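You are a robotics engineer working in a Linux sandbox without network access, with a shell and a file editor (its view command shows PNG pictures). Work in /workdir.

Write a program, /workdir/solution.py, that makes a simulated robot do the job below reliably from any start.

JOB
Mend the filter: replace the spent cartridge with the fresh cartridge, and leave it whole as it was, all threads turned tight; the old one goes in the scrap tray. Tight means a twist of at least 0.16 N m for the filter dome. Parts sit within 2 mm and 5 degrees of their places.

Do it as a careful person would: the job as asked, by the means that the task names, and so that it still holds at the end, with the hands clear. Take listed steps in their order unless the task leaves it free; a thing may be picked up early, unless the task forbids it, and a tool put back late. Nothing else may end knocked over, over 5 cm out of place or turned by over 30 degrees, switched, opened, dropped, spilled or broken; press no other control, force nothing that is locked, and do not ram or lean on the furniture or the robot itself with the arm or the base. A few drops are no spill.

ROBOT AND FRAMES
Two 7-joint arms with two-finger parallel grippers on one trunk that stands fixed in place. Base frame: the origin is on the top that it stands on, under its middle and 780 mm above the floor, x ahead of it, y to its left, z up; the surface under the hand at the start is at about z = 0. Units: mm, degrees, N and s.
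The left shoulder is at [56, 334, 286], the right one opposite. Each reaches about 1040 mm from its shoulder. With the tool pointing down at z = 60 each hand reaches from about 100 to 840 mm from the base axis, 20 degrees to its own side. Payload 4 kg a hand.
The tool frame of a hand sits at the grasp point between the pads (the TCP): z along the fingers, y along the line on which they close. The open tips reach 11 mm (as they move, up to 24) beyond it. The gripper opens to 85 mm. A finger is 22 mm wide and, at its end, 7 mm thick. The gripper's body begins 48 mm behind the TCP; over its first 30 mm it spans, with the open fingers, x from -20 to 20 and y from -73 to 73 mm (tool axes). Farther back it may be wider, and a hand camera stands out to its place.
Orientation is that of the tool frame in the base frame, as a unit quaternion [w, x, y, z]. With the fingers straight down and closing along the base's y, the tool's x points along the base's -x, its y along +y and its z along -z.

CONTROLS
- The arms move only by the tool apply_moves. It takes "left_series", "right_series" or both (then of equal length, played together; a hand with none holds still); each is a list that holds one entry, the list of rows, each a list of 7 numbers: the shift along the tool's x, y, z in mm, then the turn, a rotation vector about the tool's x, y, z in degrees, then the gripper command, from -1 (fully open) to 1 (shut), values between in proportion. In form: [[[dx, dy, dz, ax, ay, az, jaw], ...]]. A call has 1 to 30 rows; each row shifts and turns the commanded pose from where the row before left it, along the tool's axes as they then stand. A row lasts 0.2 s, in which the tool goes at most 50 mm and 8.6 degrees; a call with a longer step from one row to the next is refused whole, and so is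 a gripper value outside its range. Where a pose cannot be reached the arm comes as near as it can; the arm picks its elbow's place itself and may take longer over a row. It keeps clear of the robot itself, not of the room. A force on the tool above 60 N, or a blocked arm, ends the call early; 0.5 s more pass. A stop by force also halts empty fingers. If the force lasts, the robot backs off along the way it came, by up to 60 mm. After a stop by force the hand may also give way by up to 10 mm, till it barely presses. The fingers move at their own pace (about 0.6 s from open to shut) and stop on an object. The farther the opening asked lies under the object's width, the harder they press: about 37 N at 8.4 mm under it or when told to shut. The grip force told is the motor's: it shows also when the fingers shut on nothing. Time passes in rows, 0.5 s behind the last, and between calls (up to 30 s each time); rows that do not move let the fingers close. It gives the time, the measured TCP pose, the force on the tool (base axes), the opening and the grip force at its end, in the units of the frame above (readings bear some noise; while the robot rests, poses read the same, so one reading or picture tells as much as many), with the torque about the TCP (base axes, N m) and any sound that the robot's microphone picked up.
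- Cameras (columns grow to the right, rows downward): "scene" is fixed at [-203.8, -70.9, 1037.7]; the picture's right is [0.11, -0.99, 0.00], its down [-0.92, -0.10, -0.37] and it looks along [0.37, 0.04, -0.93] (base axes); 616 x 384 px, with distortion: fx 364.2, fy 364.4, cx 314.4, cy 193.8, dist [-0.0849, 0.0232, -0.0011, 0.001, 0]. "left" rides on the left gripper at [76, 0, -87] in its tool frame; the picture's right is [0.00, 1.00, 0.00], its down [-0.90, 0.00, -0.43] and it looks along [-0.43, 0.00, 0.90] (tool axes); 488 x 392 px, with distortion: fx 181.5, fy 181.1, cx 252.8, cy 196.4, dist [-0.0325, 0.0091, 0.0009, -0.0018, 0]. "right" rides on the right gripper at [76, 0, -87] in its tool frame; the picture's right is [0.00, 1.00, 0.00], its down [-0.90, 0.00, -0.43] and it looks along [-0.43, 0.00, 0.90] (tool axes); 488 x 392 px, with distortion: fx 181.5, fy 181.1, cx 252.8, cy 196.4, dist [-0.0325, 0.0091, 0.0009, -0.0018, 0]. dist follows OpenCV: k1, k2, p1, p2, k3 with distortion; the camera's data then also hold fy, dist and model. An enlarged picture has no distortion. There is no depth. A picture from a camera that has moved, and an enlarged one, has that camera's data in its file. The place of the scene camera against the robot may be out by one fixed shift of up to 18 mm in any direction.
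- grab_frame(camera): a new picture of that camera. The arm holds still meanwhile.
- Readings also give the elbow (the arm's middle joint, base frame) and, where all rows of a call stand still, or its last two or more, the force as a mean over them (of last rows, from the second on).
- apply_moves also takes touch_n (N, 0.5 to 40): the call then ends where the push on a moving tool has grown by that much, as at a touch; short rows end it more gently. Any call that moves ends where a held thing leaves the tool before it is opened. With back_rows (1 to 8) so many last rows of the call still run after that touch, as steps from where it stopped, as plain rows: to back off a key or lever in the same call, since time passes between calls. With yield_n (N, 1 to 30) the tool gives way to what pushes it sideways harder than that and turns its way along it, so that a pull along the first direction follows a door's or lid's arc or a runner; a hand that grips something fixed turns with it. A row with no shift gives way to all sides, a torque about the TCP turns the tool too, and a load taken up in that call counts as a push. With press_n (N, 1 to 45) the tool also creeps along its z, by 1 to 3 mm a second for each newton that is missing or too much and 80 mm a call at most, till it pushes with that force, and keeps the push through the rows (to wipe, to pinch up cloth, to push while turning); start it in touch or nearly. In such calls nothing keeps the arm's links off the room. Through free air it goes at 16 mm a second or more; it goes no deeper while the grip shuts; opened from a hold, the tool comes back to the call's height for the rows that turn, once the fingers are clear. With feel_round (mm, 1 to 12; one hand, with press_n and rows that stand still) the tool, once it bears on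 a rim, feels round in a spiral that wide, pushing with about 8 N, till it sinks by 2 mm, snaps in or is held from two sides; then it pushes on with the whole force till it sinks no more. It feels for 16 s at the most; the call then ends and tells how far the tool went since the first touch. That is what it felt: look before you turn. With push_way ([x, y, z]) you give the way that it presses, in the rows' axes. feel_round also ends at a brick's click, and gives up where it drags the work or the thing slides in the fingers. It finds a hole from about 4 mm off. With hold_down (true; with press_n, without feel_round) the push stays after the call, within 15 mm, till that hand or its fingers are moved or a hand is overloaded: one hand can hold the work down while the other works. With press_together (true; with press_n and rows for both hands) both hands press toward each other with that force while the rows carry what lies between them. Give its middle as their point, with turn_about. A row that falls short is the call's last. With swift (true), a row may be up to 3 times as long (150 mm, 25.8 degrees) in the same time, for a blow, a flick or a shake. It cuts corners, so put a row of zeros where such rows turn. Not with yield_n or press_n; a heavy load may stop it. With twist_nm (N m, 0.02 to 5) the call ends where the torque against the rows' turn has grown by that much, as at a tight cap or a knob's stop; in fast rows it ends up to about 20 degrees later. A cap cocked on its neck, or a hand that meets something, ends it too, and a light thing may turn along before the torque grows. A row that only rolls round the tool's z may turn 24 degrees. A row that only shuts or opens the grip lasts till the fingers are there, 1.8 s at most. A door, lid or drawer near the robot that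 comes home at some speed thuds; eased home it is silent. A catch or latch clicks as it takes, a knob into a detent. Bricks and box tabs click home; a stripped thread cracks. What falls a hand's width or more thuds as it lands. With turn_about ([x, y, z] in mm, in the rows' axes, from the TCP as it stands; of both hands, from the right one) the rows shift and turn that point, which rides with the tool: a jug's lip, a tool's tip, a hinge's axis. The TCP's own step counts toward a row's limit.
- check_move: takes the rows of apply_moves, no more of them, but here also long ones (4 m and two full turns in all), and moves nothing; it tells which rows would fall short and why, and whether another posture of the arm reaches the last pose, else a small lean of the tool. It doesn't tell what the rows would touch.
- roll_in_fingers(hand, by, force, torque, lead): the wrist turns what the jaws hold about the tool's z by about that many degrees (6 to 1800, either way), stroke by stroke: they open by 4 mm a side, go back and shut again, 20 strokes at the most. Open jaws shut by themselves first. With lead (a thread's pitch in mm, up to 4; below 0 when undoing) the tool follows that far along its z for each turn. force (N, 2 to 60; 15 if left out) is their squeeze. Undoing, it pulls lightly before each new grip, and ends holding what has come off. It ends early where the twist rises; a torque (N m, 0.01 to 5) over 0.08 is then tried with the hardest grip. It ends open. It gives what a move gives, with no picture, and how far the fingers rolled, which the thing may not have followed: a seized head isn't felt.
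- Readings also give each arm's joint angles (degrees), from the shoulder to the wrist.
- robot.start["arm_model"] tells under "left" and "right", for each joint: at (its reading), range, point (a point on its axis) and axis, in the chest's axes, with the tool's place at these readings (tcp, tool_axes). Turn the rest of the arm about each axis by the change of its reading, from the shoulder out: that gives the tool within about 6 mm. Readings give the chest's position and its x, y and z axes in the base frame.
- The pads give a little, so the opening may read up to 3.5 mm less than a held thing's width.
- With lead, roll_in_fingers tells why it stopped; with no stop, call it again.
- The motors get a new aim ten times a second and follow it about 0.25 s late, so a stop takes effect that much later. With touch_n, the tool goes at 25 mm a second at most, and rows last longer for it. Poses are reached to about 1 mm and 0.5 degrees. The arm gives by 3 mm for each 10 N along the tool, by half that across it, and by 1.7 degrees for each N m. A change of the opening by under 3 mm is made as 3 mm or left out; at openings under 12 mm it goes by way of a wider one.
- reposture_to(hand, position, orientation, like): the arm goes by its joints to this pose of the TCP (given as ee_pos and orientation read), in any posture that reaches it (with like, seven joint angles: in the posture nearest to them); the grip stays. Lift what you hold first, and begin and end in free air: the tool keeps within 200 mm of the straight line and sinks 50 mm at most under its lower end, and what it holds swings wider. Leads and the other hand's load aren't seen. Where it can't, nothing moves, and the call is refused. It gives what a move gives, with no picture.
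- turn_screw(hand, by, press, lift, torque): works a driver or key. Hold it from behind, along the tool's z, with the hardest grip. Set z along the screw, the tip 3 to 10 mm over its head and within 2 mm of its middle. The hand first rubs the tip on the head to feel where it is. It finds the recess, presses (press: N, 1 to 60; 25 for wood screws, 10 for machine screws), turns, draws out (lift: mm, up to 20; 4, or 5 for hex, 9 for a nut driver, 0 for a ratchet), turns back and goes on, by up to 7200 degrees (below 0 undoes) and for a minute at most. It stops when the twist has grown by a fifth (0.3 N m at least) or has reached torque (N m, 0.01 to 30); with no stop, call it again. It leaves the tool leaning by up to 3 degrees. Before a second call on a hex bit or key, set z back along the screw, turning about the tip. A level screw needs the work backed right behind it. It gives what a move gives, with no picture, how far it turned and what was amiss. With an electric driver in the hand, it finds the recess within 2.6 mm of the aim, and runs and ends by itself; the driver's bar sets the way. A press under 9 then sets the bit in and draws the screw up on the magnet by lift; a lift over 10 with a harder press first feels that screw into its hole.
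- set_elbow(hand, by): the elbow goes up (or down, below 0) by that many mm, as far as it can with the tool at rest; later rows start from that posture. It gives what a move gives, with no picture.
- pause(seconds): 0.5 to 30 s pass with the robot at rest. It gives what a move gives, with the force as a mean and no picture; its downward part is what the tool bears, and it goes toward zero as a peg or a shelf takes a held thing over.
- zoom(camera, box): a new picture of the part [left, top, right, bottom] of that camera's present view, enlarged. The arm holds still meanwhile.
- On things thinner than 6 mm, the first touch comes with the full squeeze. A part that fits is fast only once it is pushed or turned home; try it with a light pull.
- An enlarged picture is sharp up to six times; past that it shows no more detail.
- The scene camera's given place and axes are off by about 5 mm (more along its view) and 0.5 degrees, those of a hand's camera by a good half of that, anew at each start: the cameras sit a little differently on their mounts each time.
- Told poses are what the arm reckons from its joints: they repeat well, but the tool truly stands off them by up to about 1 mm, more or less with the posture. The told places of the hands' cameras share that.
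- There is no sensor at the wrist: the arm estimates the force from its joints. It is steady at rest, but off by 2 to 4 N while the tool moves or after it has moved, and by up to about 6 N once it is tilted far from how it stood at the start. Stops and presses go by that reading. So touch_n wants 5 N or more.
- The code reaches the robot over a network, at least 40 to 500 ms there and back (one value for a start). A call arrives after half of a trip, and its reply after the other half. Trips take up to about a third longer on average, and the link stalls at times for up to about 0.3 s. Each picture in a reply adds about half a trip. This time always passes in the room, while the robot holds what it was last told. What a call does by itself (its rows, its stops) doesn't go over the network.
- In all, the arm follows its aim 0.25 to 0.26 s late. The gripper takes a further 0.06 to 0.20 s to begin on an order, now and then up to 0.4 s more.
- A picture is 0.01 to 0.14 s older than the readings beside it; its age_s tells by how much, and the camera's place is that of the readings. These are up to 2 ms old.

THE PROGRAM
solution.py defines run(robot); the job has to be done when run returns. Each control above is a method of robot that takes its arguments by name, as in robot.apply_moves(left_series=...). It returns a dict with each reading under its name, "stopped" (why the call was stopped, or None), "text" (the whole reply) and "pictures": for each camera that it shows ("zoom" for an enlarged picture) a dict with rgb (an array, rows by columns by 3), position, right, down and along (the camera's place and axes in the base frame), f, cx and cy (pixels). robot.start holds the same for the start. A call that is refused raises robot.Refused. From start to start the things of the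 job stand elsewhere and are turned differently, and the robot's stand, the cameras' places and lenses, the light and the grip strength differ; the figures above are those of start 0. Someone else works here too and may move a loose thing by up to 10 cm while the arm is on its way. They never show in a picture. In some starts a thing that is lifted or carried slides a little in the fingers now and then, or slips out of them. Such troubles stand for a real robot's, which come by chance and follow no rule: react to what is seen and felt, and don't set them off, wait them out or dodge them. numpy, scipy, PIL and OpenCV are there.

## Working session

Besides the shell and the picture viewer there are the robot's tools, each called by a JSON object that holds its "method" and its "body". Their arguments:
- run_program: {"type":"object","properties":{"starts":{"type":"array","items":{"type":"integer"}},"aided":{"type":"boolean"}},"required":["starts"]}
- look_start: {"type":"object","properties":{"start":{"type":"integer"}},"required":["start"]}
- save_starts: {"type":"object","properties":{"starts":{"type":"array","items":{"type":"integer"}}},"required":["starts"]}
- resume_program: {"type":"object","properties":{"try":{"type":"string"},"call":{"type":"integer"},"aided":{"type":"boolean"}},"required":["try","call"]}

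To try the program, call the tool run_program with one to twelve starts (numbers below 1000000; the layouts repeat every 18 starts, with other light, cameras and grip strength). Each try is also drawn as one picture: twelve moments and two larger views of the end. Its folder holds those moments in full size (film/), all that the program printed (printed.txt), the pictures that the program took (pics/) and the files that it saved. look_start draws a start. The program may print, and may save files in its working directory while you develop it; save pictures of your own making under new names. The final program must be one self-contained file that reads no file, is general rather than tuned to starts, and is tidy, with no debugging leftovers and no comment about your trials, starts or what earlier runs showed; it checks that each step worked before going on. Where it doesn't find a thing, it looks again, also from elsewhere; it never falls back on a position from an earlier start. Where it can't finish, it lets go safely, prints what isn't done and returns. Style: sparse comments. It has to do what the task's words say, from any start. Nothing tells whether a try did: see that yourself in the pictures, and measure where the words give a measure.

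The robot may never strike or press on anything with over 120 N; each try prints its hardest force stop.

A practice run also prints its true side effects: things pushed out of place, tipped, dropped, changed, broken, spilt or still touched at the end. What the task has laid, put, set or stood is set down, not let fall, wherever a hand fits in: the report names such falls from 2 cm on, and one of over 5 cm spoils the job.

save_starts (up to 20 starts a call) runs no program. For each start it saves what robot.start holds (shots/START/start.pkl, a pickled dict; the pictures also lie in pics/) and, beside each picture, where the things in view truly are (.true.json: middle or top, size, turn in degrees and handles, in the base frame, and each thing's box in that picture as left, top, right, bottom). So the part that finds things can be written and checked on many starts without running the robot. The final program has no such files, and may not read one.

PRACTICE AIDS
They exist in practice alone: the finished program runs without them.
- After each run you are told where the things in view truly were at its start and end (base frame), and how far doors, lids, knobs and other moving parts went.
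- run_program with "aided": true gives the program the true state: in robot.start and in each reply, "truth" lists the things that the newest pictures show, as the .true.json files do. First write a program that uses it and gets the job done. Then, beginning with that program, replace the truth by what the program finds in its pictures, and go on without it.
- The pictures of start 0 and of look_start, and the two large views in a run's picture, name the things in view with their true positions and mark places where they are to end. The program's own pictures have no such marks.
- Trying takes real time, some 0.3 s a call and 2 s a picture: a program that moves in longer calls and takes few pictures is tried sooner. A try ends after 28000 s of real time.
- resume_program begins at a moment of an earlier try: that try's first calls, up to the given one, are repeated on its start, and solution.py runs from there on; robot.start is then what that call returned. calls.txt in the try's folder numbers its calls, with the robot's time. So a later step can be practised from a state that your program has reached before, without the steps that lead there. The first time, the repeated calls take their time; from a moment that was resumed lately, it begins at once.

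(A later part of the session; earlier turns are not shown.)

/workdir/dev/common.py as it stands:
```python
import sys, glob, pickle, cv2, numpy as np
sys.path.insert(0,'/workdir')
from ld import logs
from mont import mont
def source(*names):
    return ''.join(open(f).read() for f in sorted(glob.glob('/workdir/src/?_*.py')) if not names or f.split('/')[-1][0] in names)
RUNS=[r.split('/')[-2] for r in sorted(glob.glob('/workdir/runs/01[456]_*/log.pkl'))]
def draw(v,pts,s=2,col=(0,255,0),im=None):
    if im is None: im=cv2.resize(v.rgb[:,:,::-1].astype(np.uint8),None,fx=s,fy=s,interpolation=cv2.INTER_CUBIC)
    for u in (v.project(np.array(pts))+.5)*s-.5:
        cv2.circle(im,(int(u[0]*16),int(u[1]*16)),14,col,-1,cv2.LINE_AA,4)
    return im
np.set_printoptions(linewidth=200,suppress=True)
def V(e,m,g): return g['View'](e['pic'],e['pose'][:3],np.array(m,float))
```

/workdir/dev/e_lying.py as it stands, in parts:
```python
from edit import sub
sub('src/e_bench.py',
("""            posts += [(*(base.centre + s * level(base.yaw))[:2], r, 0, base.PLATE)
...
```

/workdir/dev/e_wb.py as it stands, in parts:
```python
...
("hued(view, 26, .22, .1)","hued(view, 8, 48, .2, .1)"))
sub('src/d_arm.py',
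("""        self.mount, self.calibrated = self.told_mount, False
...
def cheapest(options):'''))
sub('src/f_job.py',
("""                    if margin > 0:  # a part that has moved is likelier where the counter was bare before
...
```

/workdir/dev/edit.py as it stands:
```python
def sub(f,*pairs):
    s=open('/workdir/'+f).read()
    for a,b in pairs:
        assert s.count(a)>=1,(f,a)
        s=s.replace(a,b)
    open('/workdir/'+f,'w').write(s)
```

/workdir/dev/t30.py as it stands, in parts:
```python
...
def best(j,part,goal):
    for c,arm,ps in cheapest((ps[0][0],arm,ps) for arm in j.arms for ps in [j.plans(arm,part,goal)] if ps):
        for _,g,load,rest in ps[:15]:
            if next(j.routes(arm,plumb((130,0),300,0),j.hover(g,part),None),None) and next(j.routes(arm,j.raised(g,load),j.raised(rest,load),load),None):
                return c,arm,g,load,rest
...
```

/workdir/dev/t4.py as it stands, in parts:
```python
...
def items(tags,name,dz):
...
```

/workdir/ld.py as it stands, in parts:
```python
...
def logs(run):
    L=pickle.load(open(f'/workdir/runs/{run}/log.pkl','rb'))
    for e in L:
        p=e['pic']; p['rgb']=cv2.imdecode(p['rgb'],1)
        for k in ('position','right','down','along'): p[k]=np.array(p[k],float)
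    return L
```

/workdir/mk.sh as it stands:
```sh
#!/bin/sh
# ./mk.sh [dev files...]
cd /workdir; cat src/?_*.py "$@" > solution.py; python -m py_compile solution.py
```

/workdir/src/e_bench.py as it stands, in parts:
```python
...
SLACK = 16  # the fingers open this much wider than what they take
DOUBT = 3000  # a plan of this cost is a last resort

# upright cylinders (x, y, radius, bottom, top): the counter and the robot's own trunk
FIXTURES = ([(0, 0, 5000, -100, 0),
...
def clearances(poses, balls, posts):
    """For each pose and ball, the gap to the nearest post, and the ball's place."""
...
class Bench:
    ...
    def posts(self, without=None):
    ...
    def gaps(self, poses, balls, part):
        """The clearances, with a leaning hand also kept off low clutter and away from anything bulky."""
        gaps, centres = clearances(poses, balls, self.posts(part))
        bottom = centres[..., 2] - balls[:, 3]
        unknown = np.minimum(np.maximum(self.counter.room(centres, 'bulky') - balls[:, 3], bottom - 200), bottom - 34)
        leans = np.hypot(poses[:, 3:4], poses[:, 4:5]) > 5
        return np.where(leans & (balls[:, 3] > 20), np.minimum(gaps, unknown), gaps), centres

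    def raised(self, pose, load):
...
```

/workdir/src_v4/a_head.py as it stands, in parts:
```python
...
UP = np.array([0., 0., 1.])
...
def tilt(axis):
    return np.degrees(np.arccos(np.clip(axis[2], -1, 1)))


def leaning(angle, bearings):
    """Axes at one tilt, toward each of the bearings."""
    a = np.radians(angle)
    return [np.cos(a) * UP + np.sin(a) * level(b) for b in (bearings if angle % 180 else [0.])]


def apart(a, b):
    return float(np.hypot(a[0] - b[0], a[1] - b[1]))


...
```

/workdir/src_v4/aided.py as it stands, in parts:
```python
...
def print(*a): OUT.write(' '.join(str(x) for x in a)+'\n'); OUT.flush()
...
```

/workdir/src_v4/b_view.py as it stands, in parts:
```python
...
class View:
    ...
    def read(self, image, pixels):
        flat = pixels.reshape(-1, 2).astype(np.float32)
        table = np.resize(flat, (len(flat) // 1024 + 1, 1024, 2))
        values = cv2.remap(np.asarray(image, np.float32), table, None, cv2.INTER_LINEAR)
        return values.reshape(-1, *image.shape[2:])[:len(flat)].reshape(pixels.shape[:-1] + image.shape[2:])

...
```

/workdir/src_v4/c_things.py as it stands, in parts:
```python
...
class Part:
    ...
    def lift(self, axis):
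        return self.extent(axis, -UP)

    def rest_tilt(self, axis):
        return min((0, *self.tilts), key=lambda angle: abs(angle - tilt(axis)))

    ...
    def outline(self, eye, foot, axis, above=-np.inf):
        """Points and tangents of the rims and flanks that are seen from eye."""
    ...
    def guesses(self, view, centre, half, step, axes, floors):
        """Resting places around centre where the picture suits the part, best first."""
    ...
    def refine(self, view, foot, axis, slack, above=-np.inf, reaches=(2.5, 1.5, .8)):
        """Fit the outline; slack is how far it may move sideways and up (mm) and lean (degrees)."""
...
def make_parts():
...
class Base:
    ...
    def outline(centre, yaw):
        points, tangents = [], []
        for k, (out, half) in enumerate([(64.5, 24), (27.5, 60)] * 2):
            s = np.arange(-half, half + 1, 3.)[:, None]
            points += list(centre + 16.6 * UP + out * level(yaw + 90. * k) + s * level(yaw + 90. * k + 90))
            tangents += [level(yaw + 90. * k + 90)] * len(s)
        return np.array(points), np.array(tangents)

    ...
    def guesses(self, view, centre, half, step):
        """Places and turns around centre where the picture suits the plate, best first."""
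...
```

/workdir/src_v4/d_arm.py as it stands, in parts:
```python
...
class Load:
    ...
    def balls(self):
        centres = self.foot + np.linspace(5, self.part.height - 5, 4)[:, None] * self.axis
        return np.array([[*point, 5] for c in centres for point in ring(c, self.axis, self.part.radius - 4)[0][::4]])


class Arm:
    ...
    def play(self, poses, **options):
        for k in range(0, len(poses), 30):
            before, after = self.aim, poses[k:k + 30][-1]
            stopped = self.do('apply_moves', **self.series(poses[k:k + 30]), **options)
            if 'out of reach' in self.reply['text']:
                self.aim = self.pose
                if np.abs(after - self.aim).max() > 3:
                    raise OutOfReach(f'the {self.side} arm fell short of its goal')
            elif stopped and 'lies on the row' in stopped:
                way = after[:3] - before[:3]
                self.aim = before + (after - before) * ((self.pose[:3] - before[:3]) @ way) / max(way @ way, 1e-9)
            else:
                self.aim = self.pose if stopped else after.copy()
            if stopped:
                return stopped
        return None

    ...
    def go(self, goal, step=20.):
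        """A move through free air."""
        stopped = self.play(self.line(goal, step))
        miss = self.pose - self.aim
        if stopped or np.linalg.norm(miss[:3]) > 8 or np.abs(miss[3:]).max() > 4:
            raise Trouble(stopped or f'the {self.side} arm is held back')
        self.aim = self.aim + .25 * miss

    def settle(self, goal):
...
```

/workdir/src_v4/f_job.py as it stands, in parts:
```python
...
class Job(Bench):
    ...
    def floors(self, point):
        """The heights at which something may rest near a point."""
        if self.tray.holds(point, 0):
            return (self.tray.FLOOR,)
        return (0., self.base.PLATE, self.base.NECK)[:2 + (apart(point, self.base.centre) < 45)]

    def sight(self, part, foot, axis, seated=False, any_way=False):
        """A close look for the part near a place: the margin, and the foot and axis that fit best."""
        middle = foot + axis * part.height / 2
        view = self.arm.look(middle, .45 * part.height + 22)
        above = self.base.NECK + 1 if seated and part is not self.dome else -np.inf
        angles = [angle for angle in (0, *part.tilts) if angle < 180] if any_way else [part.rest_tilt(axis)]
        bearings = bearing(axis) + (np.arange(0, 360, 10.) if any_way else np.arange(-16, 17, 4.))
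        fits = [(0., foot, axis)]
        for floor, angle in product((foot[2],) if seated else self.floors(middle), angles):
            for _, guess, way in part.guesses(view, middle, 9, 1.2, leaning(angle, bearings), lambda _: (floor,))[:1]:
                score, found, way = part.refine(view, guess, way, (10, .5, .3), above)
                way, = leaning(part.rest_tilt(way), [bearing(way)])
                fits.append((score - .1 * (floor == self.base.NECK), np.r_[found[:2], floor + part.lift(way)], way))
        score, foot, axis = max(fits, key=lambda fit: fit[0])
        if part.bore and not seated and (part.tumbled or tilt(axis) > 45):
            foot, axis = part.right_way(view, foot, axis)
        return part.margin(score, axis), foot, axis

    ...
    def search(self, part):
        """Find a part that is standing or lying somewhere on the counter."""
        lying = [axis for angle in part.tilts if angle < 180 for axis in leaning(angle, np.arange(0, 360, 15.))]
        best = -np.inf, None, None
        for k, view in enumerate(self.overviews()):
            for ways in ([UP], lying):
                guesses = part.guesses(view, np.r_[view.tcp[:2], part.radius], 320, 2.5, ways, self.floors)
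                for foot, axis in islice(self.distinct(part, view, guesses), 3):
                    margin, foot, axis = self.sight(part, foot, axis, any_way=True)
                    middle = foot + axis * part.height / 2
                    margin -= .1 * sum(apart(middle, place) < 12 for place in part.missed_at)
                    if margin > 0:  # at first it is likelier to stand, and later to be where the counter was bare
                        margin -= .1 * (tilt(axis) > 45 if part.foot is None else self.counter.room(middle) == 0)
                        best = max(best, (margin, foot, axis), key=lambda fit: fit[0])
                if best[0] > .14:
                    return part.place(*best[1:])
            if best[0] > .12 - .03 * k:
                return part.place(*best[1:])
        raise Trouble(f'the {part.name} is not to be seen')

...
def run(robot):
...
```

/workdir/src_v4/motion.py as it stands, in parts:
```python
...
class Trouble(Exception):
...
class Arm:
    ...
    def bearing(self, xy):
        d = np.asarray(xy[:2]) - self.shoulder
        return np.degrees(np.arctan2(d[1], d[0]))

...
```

View /workdir/m1.png

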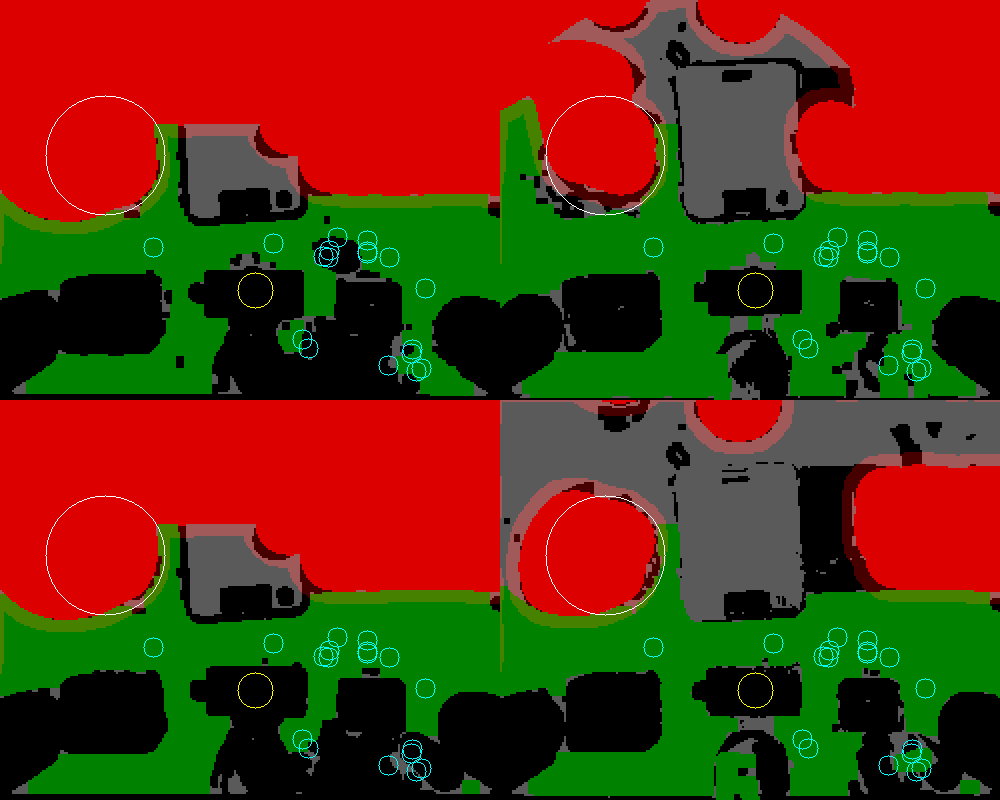

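```bash
cd /workdir/dev && cat > t51.py <<'E'
import os; os.environ['OMP_NUM_THREADS']='1'; os.environ['OPENBLAS_NUM_THREADS']='1'
from t14 import *
import multiprocessing as mp
cv2.setNumThreads(1)
dome=make_parts()[0]
def one(run):
    out=[]
    try: L=logs(run)
    except Exception as e: return out
    for e in L:
        t=e['truth'].get('filter dome')
        if not t or not e['tag'].endswith('sight') or t.get('tilt',0)<45 or e['load']: continue
        p,r=e['args']
        if r<70 or apart(p,t['centre'])>22: continue
        if len(out)>=7: break
        v=V(e,e['mount'],G); s={}
        for ang,floor in ((92,0),(92,18),(77,0),(106,0),(62,0)):
            gs=dome.guesses(v,p,9,1.2,leaning(ang,np.arange(0,360,10.)),lambda _:(floor,))[:1]
            for _,g,w in gs:
                sc,f,w=dome.refine(v,g,w,(10,.5,.3)); s[ang,floor]=(sc,apart(f+w*59,t['centre']))
        out.append(f"{run[:3]}_{run[9:]} {'A' if 'approach' in e['tag'] else 's'} true {t['centre']} {t['tilt']}: "+' '.join(f"{k[0]}/{k[1]}:{x[0]:.2f}({x[1]:.0f})" for k,x in s.items()))
    return out
runs=[r.split('/')[-2] for r in sorted(glob.glob('/workdir/runs/0[23]*/log.pkl')) if 'tilt 9' in open(r[:-3]+'txt').read() or '037' in r]
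with mp.Pool(2) as p:
    for o in p.imap(one,runs):
        for l in o: print(l)
E
timeout 570 python t51.py | sed 's/\.0\b//g'
```

```text
026_16 s true [177, 143, 26] 92: 92/0:0.30(3) 92/18:0.21(8) 77/0:0.15(4) 106/0:0.33(2) 62/0:0.16(5)
026_16 s true [177, 143, 26] 92: 92/0:0.49(1) 92/18:0.18(12) 77/0:0.18(1) 106/0:0.16(5) 62/0:0.16(16)
026_16 s true [177, 143, 26] 92: 92/0:0.26(5) 92/18:0.21(13) 77/0:0.18(18) 106/0:0.18(3) 62/0:0.16(19)
026_16 A true [177, 143, 26] 92: 92/0:0.32(3) 92/18:0.23(23) 77/0:0.34(20) 106/0:0.20(2) 62/0:0.19(26)
026_16 s true [172, 144, 25] 92: 92/0:0.38(0) 92/18:0.25(4) 77/0:0.17(10) 106/0:0.27(3) 62/0:0.15(11)
026_16 s true [172, 144, 25] 92: 92/0:0.32(1) 92/18:0.19(5) 77/0:0.22(4) 106/0:0.16(4) 62/0:0.15(8)
026_16 s true [172, 144, 25] 92: 92/0:0.34(1) 92/18:0.20(5) 77/0:0.20(4) 106/0:0.16(5) 62/0:0.16(15)
026_5 s true [247, -127, 44] 71: 92/0:0.30(12) 92/18:0.22(1) 77/0:0.28(1) 106/0:0.22(15) 62/0:0.24(1)
026_5 s true [247, -127, 44] 71: 92/0:0.24(7) 92/18:0.23(4) 77/0:0.18(2) 106/0:0.23(5) 62/0:0.25(1)
026_5 s true [247, -127, 44] 71: 92/0:0.28(6) 92/18:0.19(9) 77/0:0.24(28) 106/0:0.17(13) 62/0:0.22(13)
026_5 s true [247, -127, 44] 71: 92/0:0.27(6) 92/18:0.20(5) 77/0:0.25(1) 106/0:0.24(6) 62/0:0.18(2)
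026_5 s true [247, -127, 44] 71: 92/0:0.18(19) 92/18:0.21(7) 77/0:0.30(1) 106/0:0.21(19) 62/0:0.25(9)
026_5 s true [247, -127, 44] 71: 92/0:0.34(9) 92/18:0.23(3) 77/0:0.35(1) 106/0:0.20(6) 62/0:0.19(7)
026_5 A true [249, -111, 26] 92: 92/0:0.18(14) 92/18:0.12(6) 77/0:0.17(3) 106/0:0.17(10) 62/0:0.21(10)
028_16 s true [182, 145, 26] 92: 92/0:0.51(0) 92/18:0.30(4) 77/0:0.19(12) 106/0:0.34(1) 62/0:0.16(8)
028_16 s true [182, 145, 26] 92: 92/0:0.15(23) 92/18:0.17(6) 77/0:0.17(18) 106/0:0.18(21) 62/0:0.16(7)
028_16 A true [182, 145, 26] 92: 92/0:0.50(0) 92/18:0.25(3) 77/0:0.16(15) 106/0:0.24(1) 62/0:0.16(13)
028_16 s true [187, 126, 26] 92: 92/0:0.24(3) 92/18:0.24(5) 77/0:0.17(13) 106/0:0.16(8) 62/0:0.16(5)
028_16 A true [187, 126, 26] 92: 92/0:0.51(0) 92/18:0.19(24) 77/0:0.32(18) 106/0:0.23(2) 62/0:0.13(32)
028_5 s true [69, -89, 26] 92: 92/0:0.39(1) 92/18:0.24(6) 77/0:0.20(10) 106/0:0.24(4) 62/0:0.19(17)
028_5 s true [69, -89, 26] 92: 92/0:0.46(1) 92/18:0.24(13) 77/0:0.25(18) 106/0:0.26(14) 62/0:0.22(9)
028_5 A true [69, -89, 26] 92: 92/0:0.33(1) 92/18:0.25(4) 77/0:0.19(0) 106/0:0.27(2) 62/0:0.17(11)
028_5 s true [167, -155, 26] 92: 92/0:0.24(4) 92/18:0.24(2) 77/0:0.17(2) 106/0:0.23(13) 62/0:0.20(4)
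028_5 A true [167, -155, 26] 92: 92/0:0.54(0) 92/18:0.16(24) 77/0:0.29(20) 106/0:0.19(6) 62/0:0.11(41)
037_12 s true [216, 232, 26] 92: 92/0:0.20(15) 92/18:0.20(3) 77/0:0.18(3) 106/0:0.20(10) 62/0:0.18(7)
037_12 s true [216, 232, 26] 92: 92/0:0.24(35) 92/18:0.19(21) 77/0:0.18(25) 106/0:0.23(33) 62/0:0.18(10)
037_12 s true [216, 232, 26] 92: 92/0:0.29(2) 92/18:0.19(15) 77/0:0.21(10) 106/0:0.17(4) 62/0:0.15(21)
037_12 s true [216, 232, 26] 92: 92/0:0.19(12) 92/18:0.19(0) 77/0:0.12(2) 106/0:0.17(3) 62/0:0.17(8)
037_12 s true [216, 232, 26] 92: 92/0:0.32(1) 92/18:0.15(6) 77/0:0.14(6) 106/0:0.18(4) 62/0:0.16(15)
037_12 s true [216, 232, 26] 92: 92/0:0.18(12) 92/18:0.21(0) 77/0:0.14(3) 106/0:0.18(4) 62/0:0.16(2)
037_12 s true [216, 232, 26] 92: 92/0:0.24(1) 92/18:0.21(3) 77/0:0.16(3) 106/0:0.17(1) 62/0:0.15(11)
037_16 s true [206, 107, 26] 92: 92/0:0.48(1) 92/18:0.26(10) 77/0:0.14(4) 106/0:0.28(2) 62/0:0.15(6)
037_16 s true [206, 107, 26] 92: 92/0:0.50(1) 92/18:0.26(10) 77/0:0.14(22) 106/0:0.15(20) 62/0:0.14(18)
037_16 A true [206, 107, 26] 92: 92/0:0.56(1) 92/18:0.20(15) 77/0:0.18(13) 106/0:0.24(2) 62/0:0.17(11)
037_16 s true [184, 126, 26] 92: 92/0:0.44(1) 92/18:0.22(3) 77/0:0.18(9) 106/0:0.19(2) 62/0:0.14(15)
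037_16 A true [184, 126, 26] 92: 92/0:0.34(2) 92/18:0.13(3) 77/0:0.19(11) 106/0:0.18(9) 62/0:0.16(13)
037_2 s true [181, -82, 26] 92: 92/0:0.46(1) 92/18:0.23(1) 77/0:0.14(2) 106/0:0.25(8) 62/0:0.21(13)
037_2 s true [181, -82, 26] 92: 92/0:0.32(1) 92/18:0.21(7) 77/0:0.22(4) 106/0:0.22(6) 62/0:0.15(5)
037_2 s true [181, -82, 26] 92: 92/0:0.43(0) 92/18:0.21(7) 77/0:0.20(9) 106/0:0.24(2) 62/0:0.18(11)
037_2 s true [181, -82, 26] 92: 92/0:0.43(0) 92/18:0.28(4) 77/0:0.20(9) 106/0:0.24(4) 62/0:0.16(10)
037_2 A true [181, -82, 26] 92: 92/0:0.34(1) 92/18:0.18(5) 77/0:0.22(3) 106/0:0.20(12) 62/0:0.22(14)
037_2 s true [174, -114, 26] 92: 92/0:0.21(8) 92/18:0.14(11) 77/0:0.17(8) 106/0:0.17(18) 62/0:0.17(21)
037_2 s true [174, -114, 26] 92: 92/0:0.23(34) 92/18:0.21(24) 77/0:0.17(13) 106/0:0.22(30) 62/0:0.21(10)
037_5 s true [261, -138, 53] 61: 92/0:0.28(6) 92/18:0.19(5) 77/0:0.24(10) 106/0:0.22(5) 62/0:0.22(21)
037_5 A true [261, -138, 53] 61: 92/0:0.17(8) 92/18:0.21(34) 77/0:0.21(28) 106/0:0.26(3) 62/0:0.14(40)
037_5 s true [261, -138, 53] 61: 92/0:0.27(6) 92/18:0.18(9) 77/0:0.24(9) 106/0:0.21(4) 62/0:0.21(8)
037_5 s true [261, -138, 53] 61: 92/0:0.20(15) 92/18:0.22(6) 77/0:0.25(7) 106/0:0.26(3) 62/0:0.45(0)
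037_5 s true [261, -138, 53] 61: 92/0:0.30(6) 92/18:0.19(5) 77/0:0.26(10) 106/0:0.27(4) 62/0:0.23(9)
037_5 s true [261, -138, 53] 61: 92/0:0.31(6) 92/18:0.18(5) 77/0:0.26(1) 106/0:0.24(14) 62/0:0.18(11)
037_5 s true [261, -138, 53] 61: 92/0:0.14(58) 92/18:0.16(51) 77/0:0.18(44) 106/0:0.16(52) 62/0:0.20(30)
037_7 s true [162, 90, 26] 92: 92/0:0.55(0) 92/18:0.27(9) 77/0:0.15(12) 106/0:0.25(1) 62/0:0.20(11)
037_7 A true [162, 90, 26] 92: 92/0:0.56(1) 92/18:0.28(3) 77/0:0.17(15) 106/0:0.23(1) 62/0:0.20(10)
037_7 s true [200, 121, 26] 92: 92/0:0.32(3) 92/18:0.23(12) 77/0:0.17(17) 106/0:0.22(1) 62/0:0.17(19)
037_7 A true [200, 121, 26] 92: 92/0:0.55(1) 92/18:0.19(25) 77/0:0.33(20) 106/0:0.20(2) 62/0:0.11(34)
037_9 s true [213, -46, 39] 77: 92/0:0.17(9) 92/18:0.16(9) 77/0:0.22(6) 106/0:0.24(5) 62/0:0.16(9)
037_9 s true [213, -46, 39] 77: 92/0:0.26(4) 92/18:0.28(2) 77/0:0.28(3) 106/0:0.26(4) 62/0:0.18(6)
037_9 s true [213, -46, 39] 77: 92/0:0.18(26) 92/18:0.21(17) 77/0:0.20(25) 106/0:0.21(28) 62/0:0.16(12)
037_9 s true [213, -46, 39] 77: 92/0:0.24(5) 92/18:0.29(4) 77/0:0.26(3) 106/0:0.23(11) 62/0:0.24(3)
037_9 s true [213, -46, 39] 77: 92/0:0.23(18) 92/18:0.25(13) 77/0:0.20(22) 106/0:0.19(20) 62/0:0.15(7)
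037_9 s true [213, -46, 39] 77: 92/0:0.27(6) 92/18:0.27(9) 77/0:0.26(7) 106/0:0.21(11) 62/0:0.18(3)
037_9 s true [213, -46, 39] 77: 92/0:0.27(5) 92/18:0.26(3) 77/0:0.32(2) 106/0:0.22(9) 62/0:0.22(3)
```

```bash
cd /workdir/dev && cat > t52.py <<'E'
from t14 import *
dome=make_parts()[0]; ims=[]
for e in logs('037_start9'):
    t=e['truth'].get('filter dome')
    if not t or not e['tag'].endswith('sight') or t.get('tilt',0)<45 or e['load']: continue
    p,r=e['args']
    if r<70 or apart(p,t['centre'])>22: continue
    v=V(e,e['mount'],G); c=np.array(t['centre']); best=[]
    for ax in leaning(77,np.r_[-12:13:3.,168:193:3.]):
        sc,f,w=dome.refine(v,c-59*ax,ax,(3,1,1)); best.append((sc,f,w))
    sc,f,w=max(best,key=lambda b:b[0]); print(t['centre'],round(sc,2),(f+59*w).round(1),round(tilt(w),1),round(bearing(w),1),e['pose'].round())
    ims.append(cv2.resize(draw(v,dome.outline(v.eye,f,w)[0],1),(420,337)))
    if len(ims)==6: break
cv2.imwrite('../m1.png',np.vstack([np.hstack(ims[:3]),np.hstack(ims[3:])]))
E
python t52.py
```

```text
[213.0, -46.0, 39.0] 0.26 [212.8 -46.2  38.8] 76.8 3.8 [130.  -0. 300.   0.   0.  -0.]
[213.0, -46.0, 39.0] 0.39 [213.1 -46.1  39.3] 77.4 3.7 [130.  -0. 300.   0.   0.  -0.]
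[213.0, -46.0, 39.0] 0.37 [213.1 -46.2  39.1] 77.4 3.7 [130.  -0. 300.   0.   0.  -0.]
[213.0, -46.0, 39.0] 0.36 [213.1 -46.6  38.9] 77.1 4.2 [ 130. -110.  270.    0.    0.   50.]
[213.0, -46.0, 39.0] 0.36 [213.  -46.6  38.9] 77.0 4.2 [ 130. -110.  270.    0.    0.   50.]
[213.0, -46.0, 39.0] 0.27 [212.8 -45.2  38.9] 76.8 6.6 [130. 110. 270.  -0.   0. -50.]
```

View /workdir/m1.png

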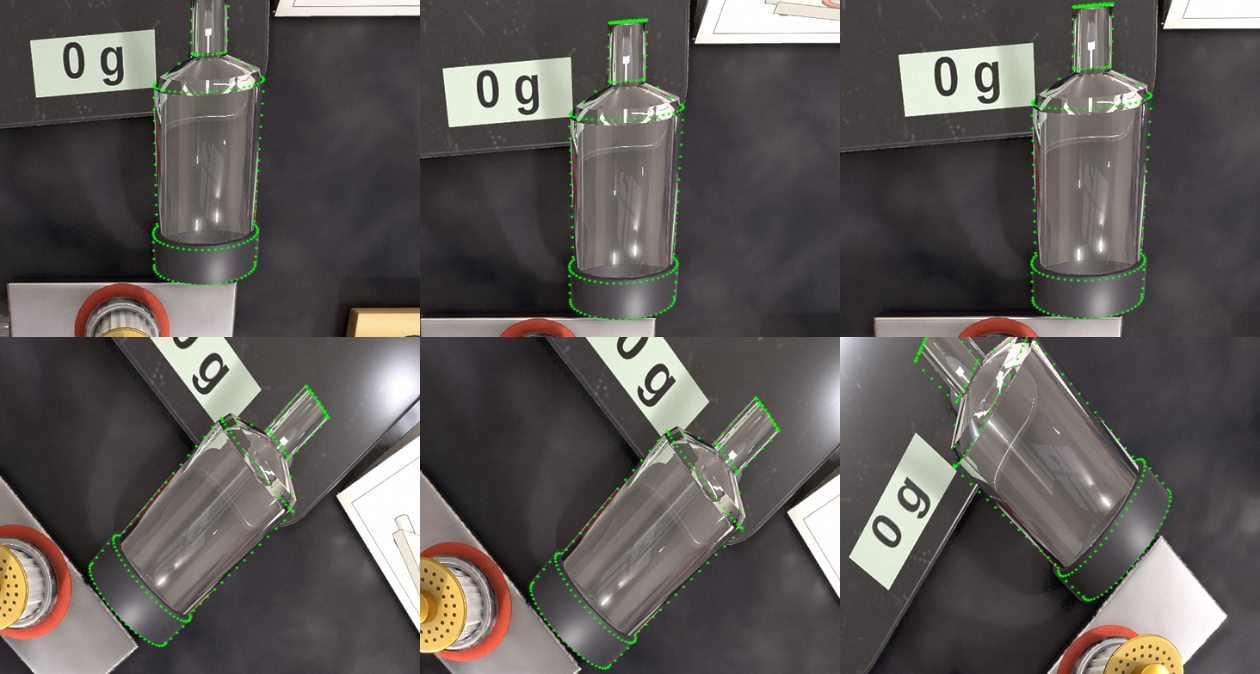

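```bash
cd /workdir/dev && cat > t53.py <<'E'
import os; os.environ['OMP_NUM_THREADS']='1'; os.environ['OPENBLAS_NUM_THREADS']='1'
from t14 import *
import multiprocessing as mp
cv2.setNumThreads(1)
dome=make_parts()[0]
PR=[(25,25),(24,25),(23,25),(24,24.5),(23.5,24.5),(24.5,24.5),(23,24)]
def one(run):
    out=[]; n={0:0,1:0}
    for e in logs(run):
        t=e['truth'].get('filter dome')
        if not t or not e['tag'].endswith('sight') or e['load']: continue
        p,r=e['args']; ly=int(t.get('tilt',0)>45)
        if r<70 or apart(p,t['centre'])>10 or abs(p[2]-t['centre'][2])>20 or n[ly]>=4: continue
        n[ly]+=1
        v=V(e,e['mount'],G); c=np.array(t['centre']); dome.radii[2:4]=25
        axs=leaning(t['tilt'],np.arange(0,360,3.)) if ly else [UP]
        fl=c[2]-dome.lift(axs[0])-59*axs[0][2]
        gs=dome.guesses(v,c,3,1,axs,lambda _:(fl,))
        if not gs: continue
        _,g,w=gs[0]; _,g,w=dome.refine(v,g,w,(10,.5,.3)); s=[]
        for a,b in PR:
            dome.radii[2:4]=a,b; s.append(dome.refine(v,g,w,(10,.5,.3))[0])
        out.append([ly]+s)
    return out
runs=[r.split('/')[-2] for r in sorted(glob.glob('/workdir/runs/0[23]*/log.pkl')) if 'tilt 9' in open(r[:-3]+'txt').read() or '037' in r]
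with mp.Pool(2) as p: a=np.array(sum(p.map(one,runs,1),[]))
print(PR)
for ly in (0,1):
    b=a[a[:,0]==ly,1:]; print(ly,len(b),b.mean(0).round(3),np.percentile(b,15,axis=0).round(3))
E
timeout 570 python t53.py
```

```text
[(25, 25), (24, 25), (23, 25), (24, 24.5), (23.5, 24.5), (24.5, 24.5), (23, 24)]
0 66 [0.6   0.597 0.588 0.59  0.585 0.594 0.575] [0.557 0.558 0.557 0.562 0.554 0.565 0.544]
1 35 [0.426 0.421 0.416 0.415 0.412 0.421 0.407] [0.323 0.322 0.321 0.33  0.314 0.333 0.311]
```

```bash
cd /workdir && cp -r src src_v5 && cd dev && cat > e_prop.py <<'E'
from edit import sub
sub('src/e_bench.py',('''        """The clearances, with a leaning hand also kept off low clutter and away from anything bulky."""
        gaps, centres = clearances(poses, balls, self.posts(part))
        bottom = centres[..., 2] - balls[:, 3]
        unknown = np.minimum(np.maximum(self.counter.room(centres, 'bulky') - balls[:, 3], bottom - 200), bottom - 34)
        leans = np.hypot(poses[:, 3:4], poses[:, 4:5]) > 5
        return np.where(leans & (balls[:, 3] > 20), np.minimum(gaps, unknown), gaps), centres
''','''        """The clearances. Fingers and load keep off bulky things, and a leaning hand also off low clutter."""
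        gaps, centres = clearances(poses, balls, self.posts(part))
        radii, room = balls[:, 3], self.counter.room(centres, 'bulky')
        bottom, leans = centres[..., 2] - radii, np.hypot(poses[:, 3:4], poses[:, 4:5]) > 5
        slim = np.where((room < OVERHANG) & (bottom < TALL), room - OVERHANG, np.inf)
        stout = np.where(leans, np.minimum(np.maximum(room - radii, bottom - TALL), bottom - LOW), np.inf)
        return np.minimum(gaps, np.where(radii < 20, slim, stout)), centres
'''),('''DOUBT = 3000  # a plan of this cost is a last resort
''','''DOUBT = 3000  # a plan of this cost is a last resort
LOW, TALL, OVERHANG = 34, 200, 28  # allowed for small clutter's height, and for a bulky thing's height and rim
'''))
sub('src/d_arm.py',('''> 4:
            raise Trouble(stopped or f'the {self.side} arm is held back')
''','''> 4:
            self.aim = self.pose
            raise Trouble(stopped or f'the {self.side} arm is held back')
'''))
sub('src/f_job.py',('''        fits = [(0., foot, axis)]
        for floor, angle in product((foot[2],) if seated else self.floors(middle), angles):
''','''        fits, rests = [(0., foot, axis)], list(product((foot[2],) if seated else self.floors(middle), angles))
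        if part is self.dome and angles[-1]:  # either end may lie up on a low thing
            rests += [(0., angles[-1] + lean) for lean in (-15, 14)]
        for floor, angle in rests:
'''),('''                way, = leaning(part.rest_tilt(way), [bearing(way)])
                fits.append((score - .1 * (floor == self.base.NECK), np.r_[found[:2], floor + part.lift(way)], way))
''','''                way, = leaning(angle, [bearing(way)])
                score -= .1 * (floor == self.base.NECK) + .03 * (angle not in angles)
                fits.append((score, np.r_[found[:2], floor + part.lift(way)], way))
'''),('''                    margin, foot, axis = self.sight(part, foot, axis, any_way=True)
''','''                    margin, foot, axis = self.sight(part, foot, axis, any_way=True)
                    if abs(margin) < .1 and tilt(axis) > 45:
                        margin, foot, axis = self.sight(part, foot, axis)
'''),('np.arange(0, 360, 10.) if any_way','np.arange(0, 360, 6.) if any_way'))
E
cat edit.py; python e_prop.py && cd .. && ./mk.sh && python dev/lint.py; cd dev; python t14.py > /tmp/new14.txt; cd ..; mv src src_new; cp -r src_v4 src; (cd dev; python t14.py > /tmp/old14.txt); rm -r src; mv src_new src; diff <(sed 's/ [0-9.]*s$//' /tmp/old14.txt) <(sed 's/ [0-9.]*s$//' /tmp/new14.txt)
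```

```text
def sub(f,*pairs):
    s=open('/workdir/'+f).read()
    for a,b in pairs:
        assert s.count(a)>=1,(f,a)
        s=s.replace(a,b)
    open('/workdir/'+f,'w').write(s)
unused def run
```

```bash
cd /workdir && cat /tmp/new14.txt | head -20 | cut -c1-150; cd dev; for r in 037_start12 037_start9 037_start7; do python t14.py $r > /tmp/n_$r.txt & done; wait; cd ..; mv src src_new; cp -r src_v4 src; cd dev; for r in 037_start12 037_start9 037_start7; do python t14.py $r > /tmp/o_$r.txt & done; wait; cd ..; rm -r src; mv src_new src; for r in 037_start12 037_start9 037_start7; do echo $r; diff <(sed 's/ [0-9.]*s$//' /tmp/o_$r.txt) <(sed 's/ [0-9.]*s$//' /tmp/n_$r.txt); done
```

```text
0 (44, -76) do[187 -95] br[187  35] | [('l', 75), ('r', 96)] 0/-72>0/0 z124d [290, 290, 117] 5.4s
1 (192, -173) do[177  95] br[197 -35] | [('l', 35), ('r', 49)] 0/-55>0/0 z124 [290, 290, 117] 5.3s
2 (0, -254) do[187 -95] br[187  35] | [('l', 90), ('r', 119)] 15/-225>15/30 z124d [290, 290, 290, 117] 5.5s
3 (30, -85) do[187 -95] br[187  35] | [('l', 61), ('r', 84)] 0/-84>0/0 z124d [290, 290, 117] 5.1s
4 (167, -206) do[177  95] br[197 -35] | [('l', 39), ('r', 51)] 0/-28>0/0 z124 [290, 290, 117] 4.4s
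5 (176, -174) do[177  95] br[197 -35] | [('l', 40), ('r', 50)] 0/-17>0/0 z124 [290, 290, 117] 4.4s
6 (181, 148) do[187 -95] br[187  35] | [('r', 30), ('l', 56)] 0/-15>0/9 z124 [290, 290, 117] 4.4s
7 (168, -108) do[177  95] br[197 -15] | [('r', 30), ('l', 38)] 0/-36>0/9 z124 [290, 290, 117] 4.6s
8 (120, -260) do[187 -95] br[187  35] | [('l', 64), ('r', 87)] 15/36>15/30 z124 [290, 290, 117] 5.0s
9 (28, -241) do[187 -95] br[187  35] | [('l', 91), ('r', 120)] 15/-243>15/30 z104dd [290, 290, 117] 7.8s
10 (5, -205) do[187 -95] br[187  35] | [('l', 83), ('r', 112)] 15/-175>15/30 z104d [290, 290, 290, 117] 5.4s
11 (23, -240) do[187 -95] br[187  35] | [('l', 88), ('r', 120)] 15/-233>15/30 z104dd [290, 290, 117] 7.6s
12 (177, -117) do[177  95] br[197 -15] | [('r', 27), ('l', 34)] 0/-19>0/9 z124 [290, 290, 117] 5.3s
13 (172, -173) do[177  95] br[197 -35] | [('l', 41), ('r', 49)] 0/-7>0/0 z124 [290, 290, 117] 5.7s
14 (197, -129) do[177  95] br[197 -15] | [('r', 25), ('l', 32)] 0/-65>0/9 z124 [290, 290, 117] 5.6s
15 (-4, -247) do[187 -95] br[187  35] | [('l', 85), ('r', 118)] 15/-196>15/30 z104d [290, 290, 290, 117] 5.3s
16 (167, -115) do[177  95] br[197 -15] | [('r', 30), ('l', 37)] 0/-27>0/9 z124 [290, 290, 117] 5.4s
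17 (187, -33) do[177  95] br[57 85] | [('r', 37), ('l', 44)] 0/-4>0/9 z124 [290, 290, 117] 6.1s
037_start12
037_start9
037_start7
```

```bash
cd /workdir/dev && timeout 560 python t47.py dome 92
```

```text
dome 92 47 of 51 doubtful 0
(158, -349, 141)  NONE
(232, -134, 257)  NONE
(223, 170, 275)  NONE
(219, -206, 104)  NONE
```

```bash
cd /workdir && cat > dev/scen.py <<'E'

SCEN={9:[('dome',2,.7,-20)],12:[('dome',2,.8,15)],1:[('dome',1,.5,15)],3:[('dome',2,.5,-15)],6:[('dome',1,.6,-15)],14:[('dome',2,.5,0)],0:[('dome',1,.5,0)],17:[('dome',2,.6,10)]}
E
./mk.sh dev/hooks.py dev/scen.py dev/drop.py
```

```text
(no output)
```

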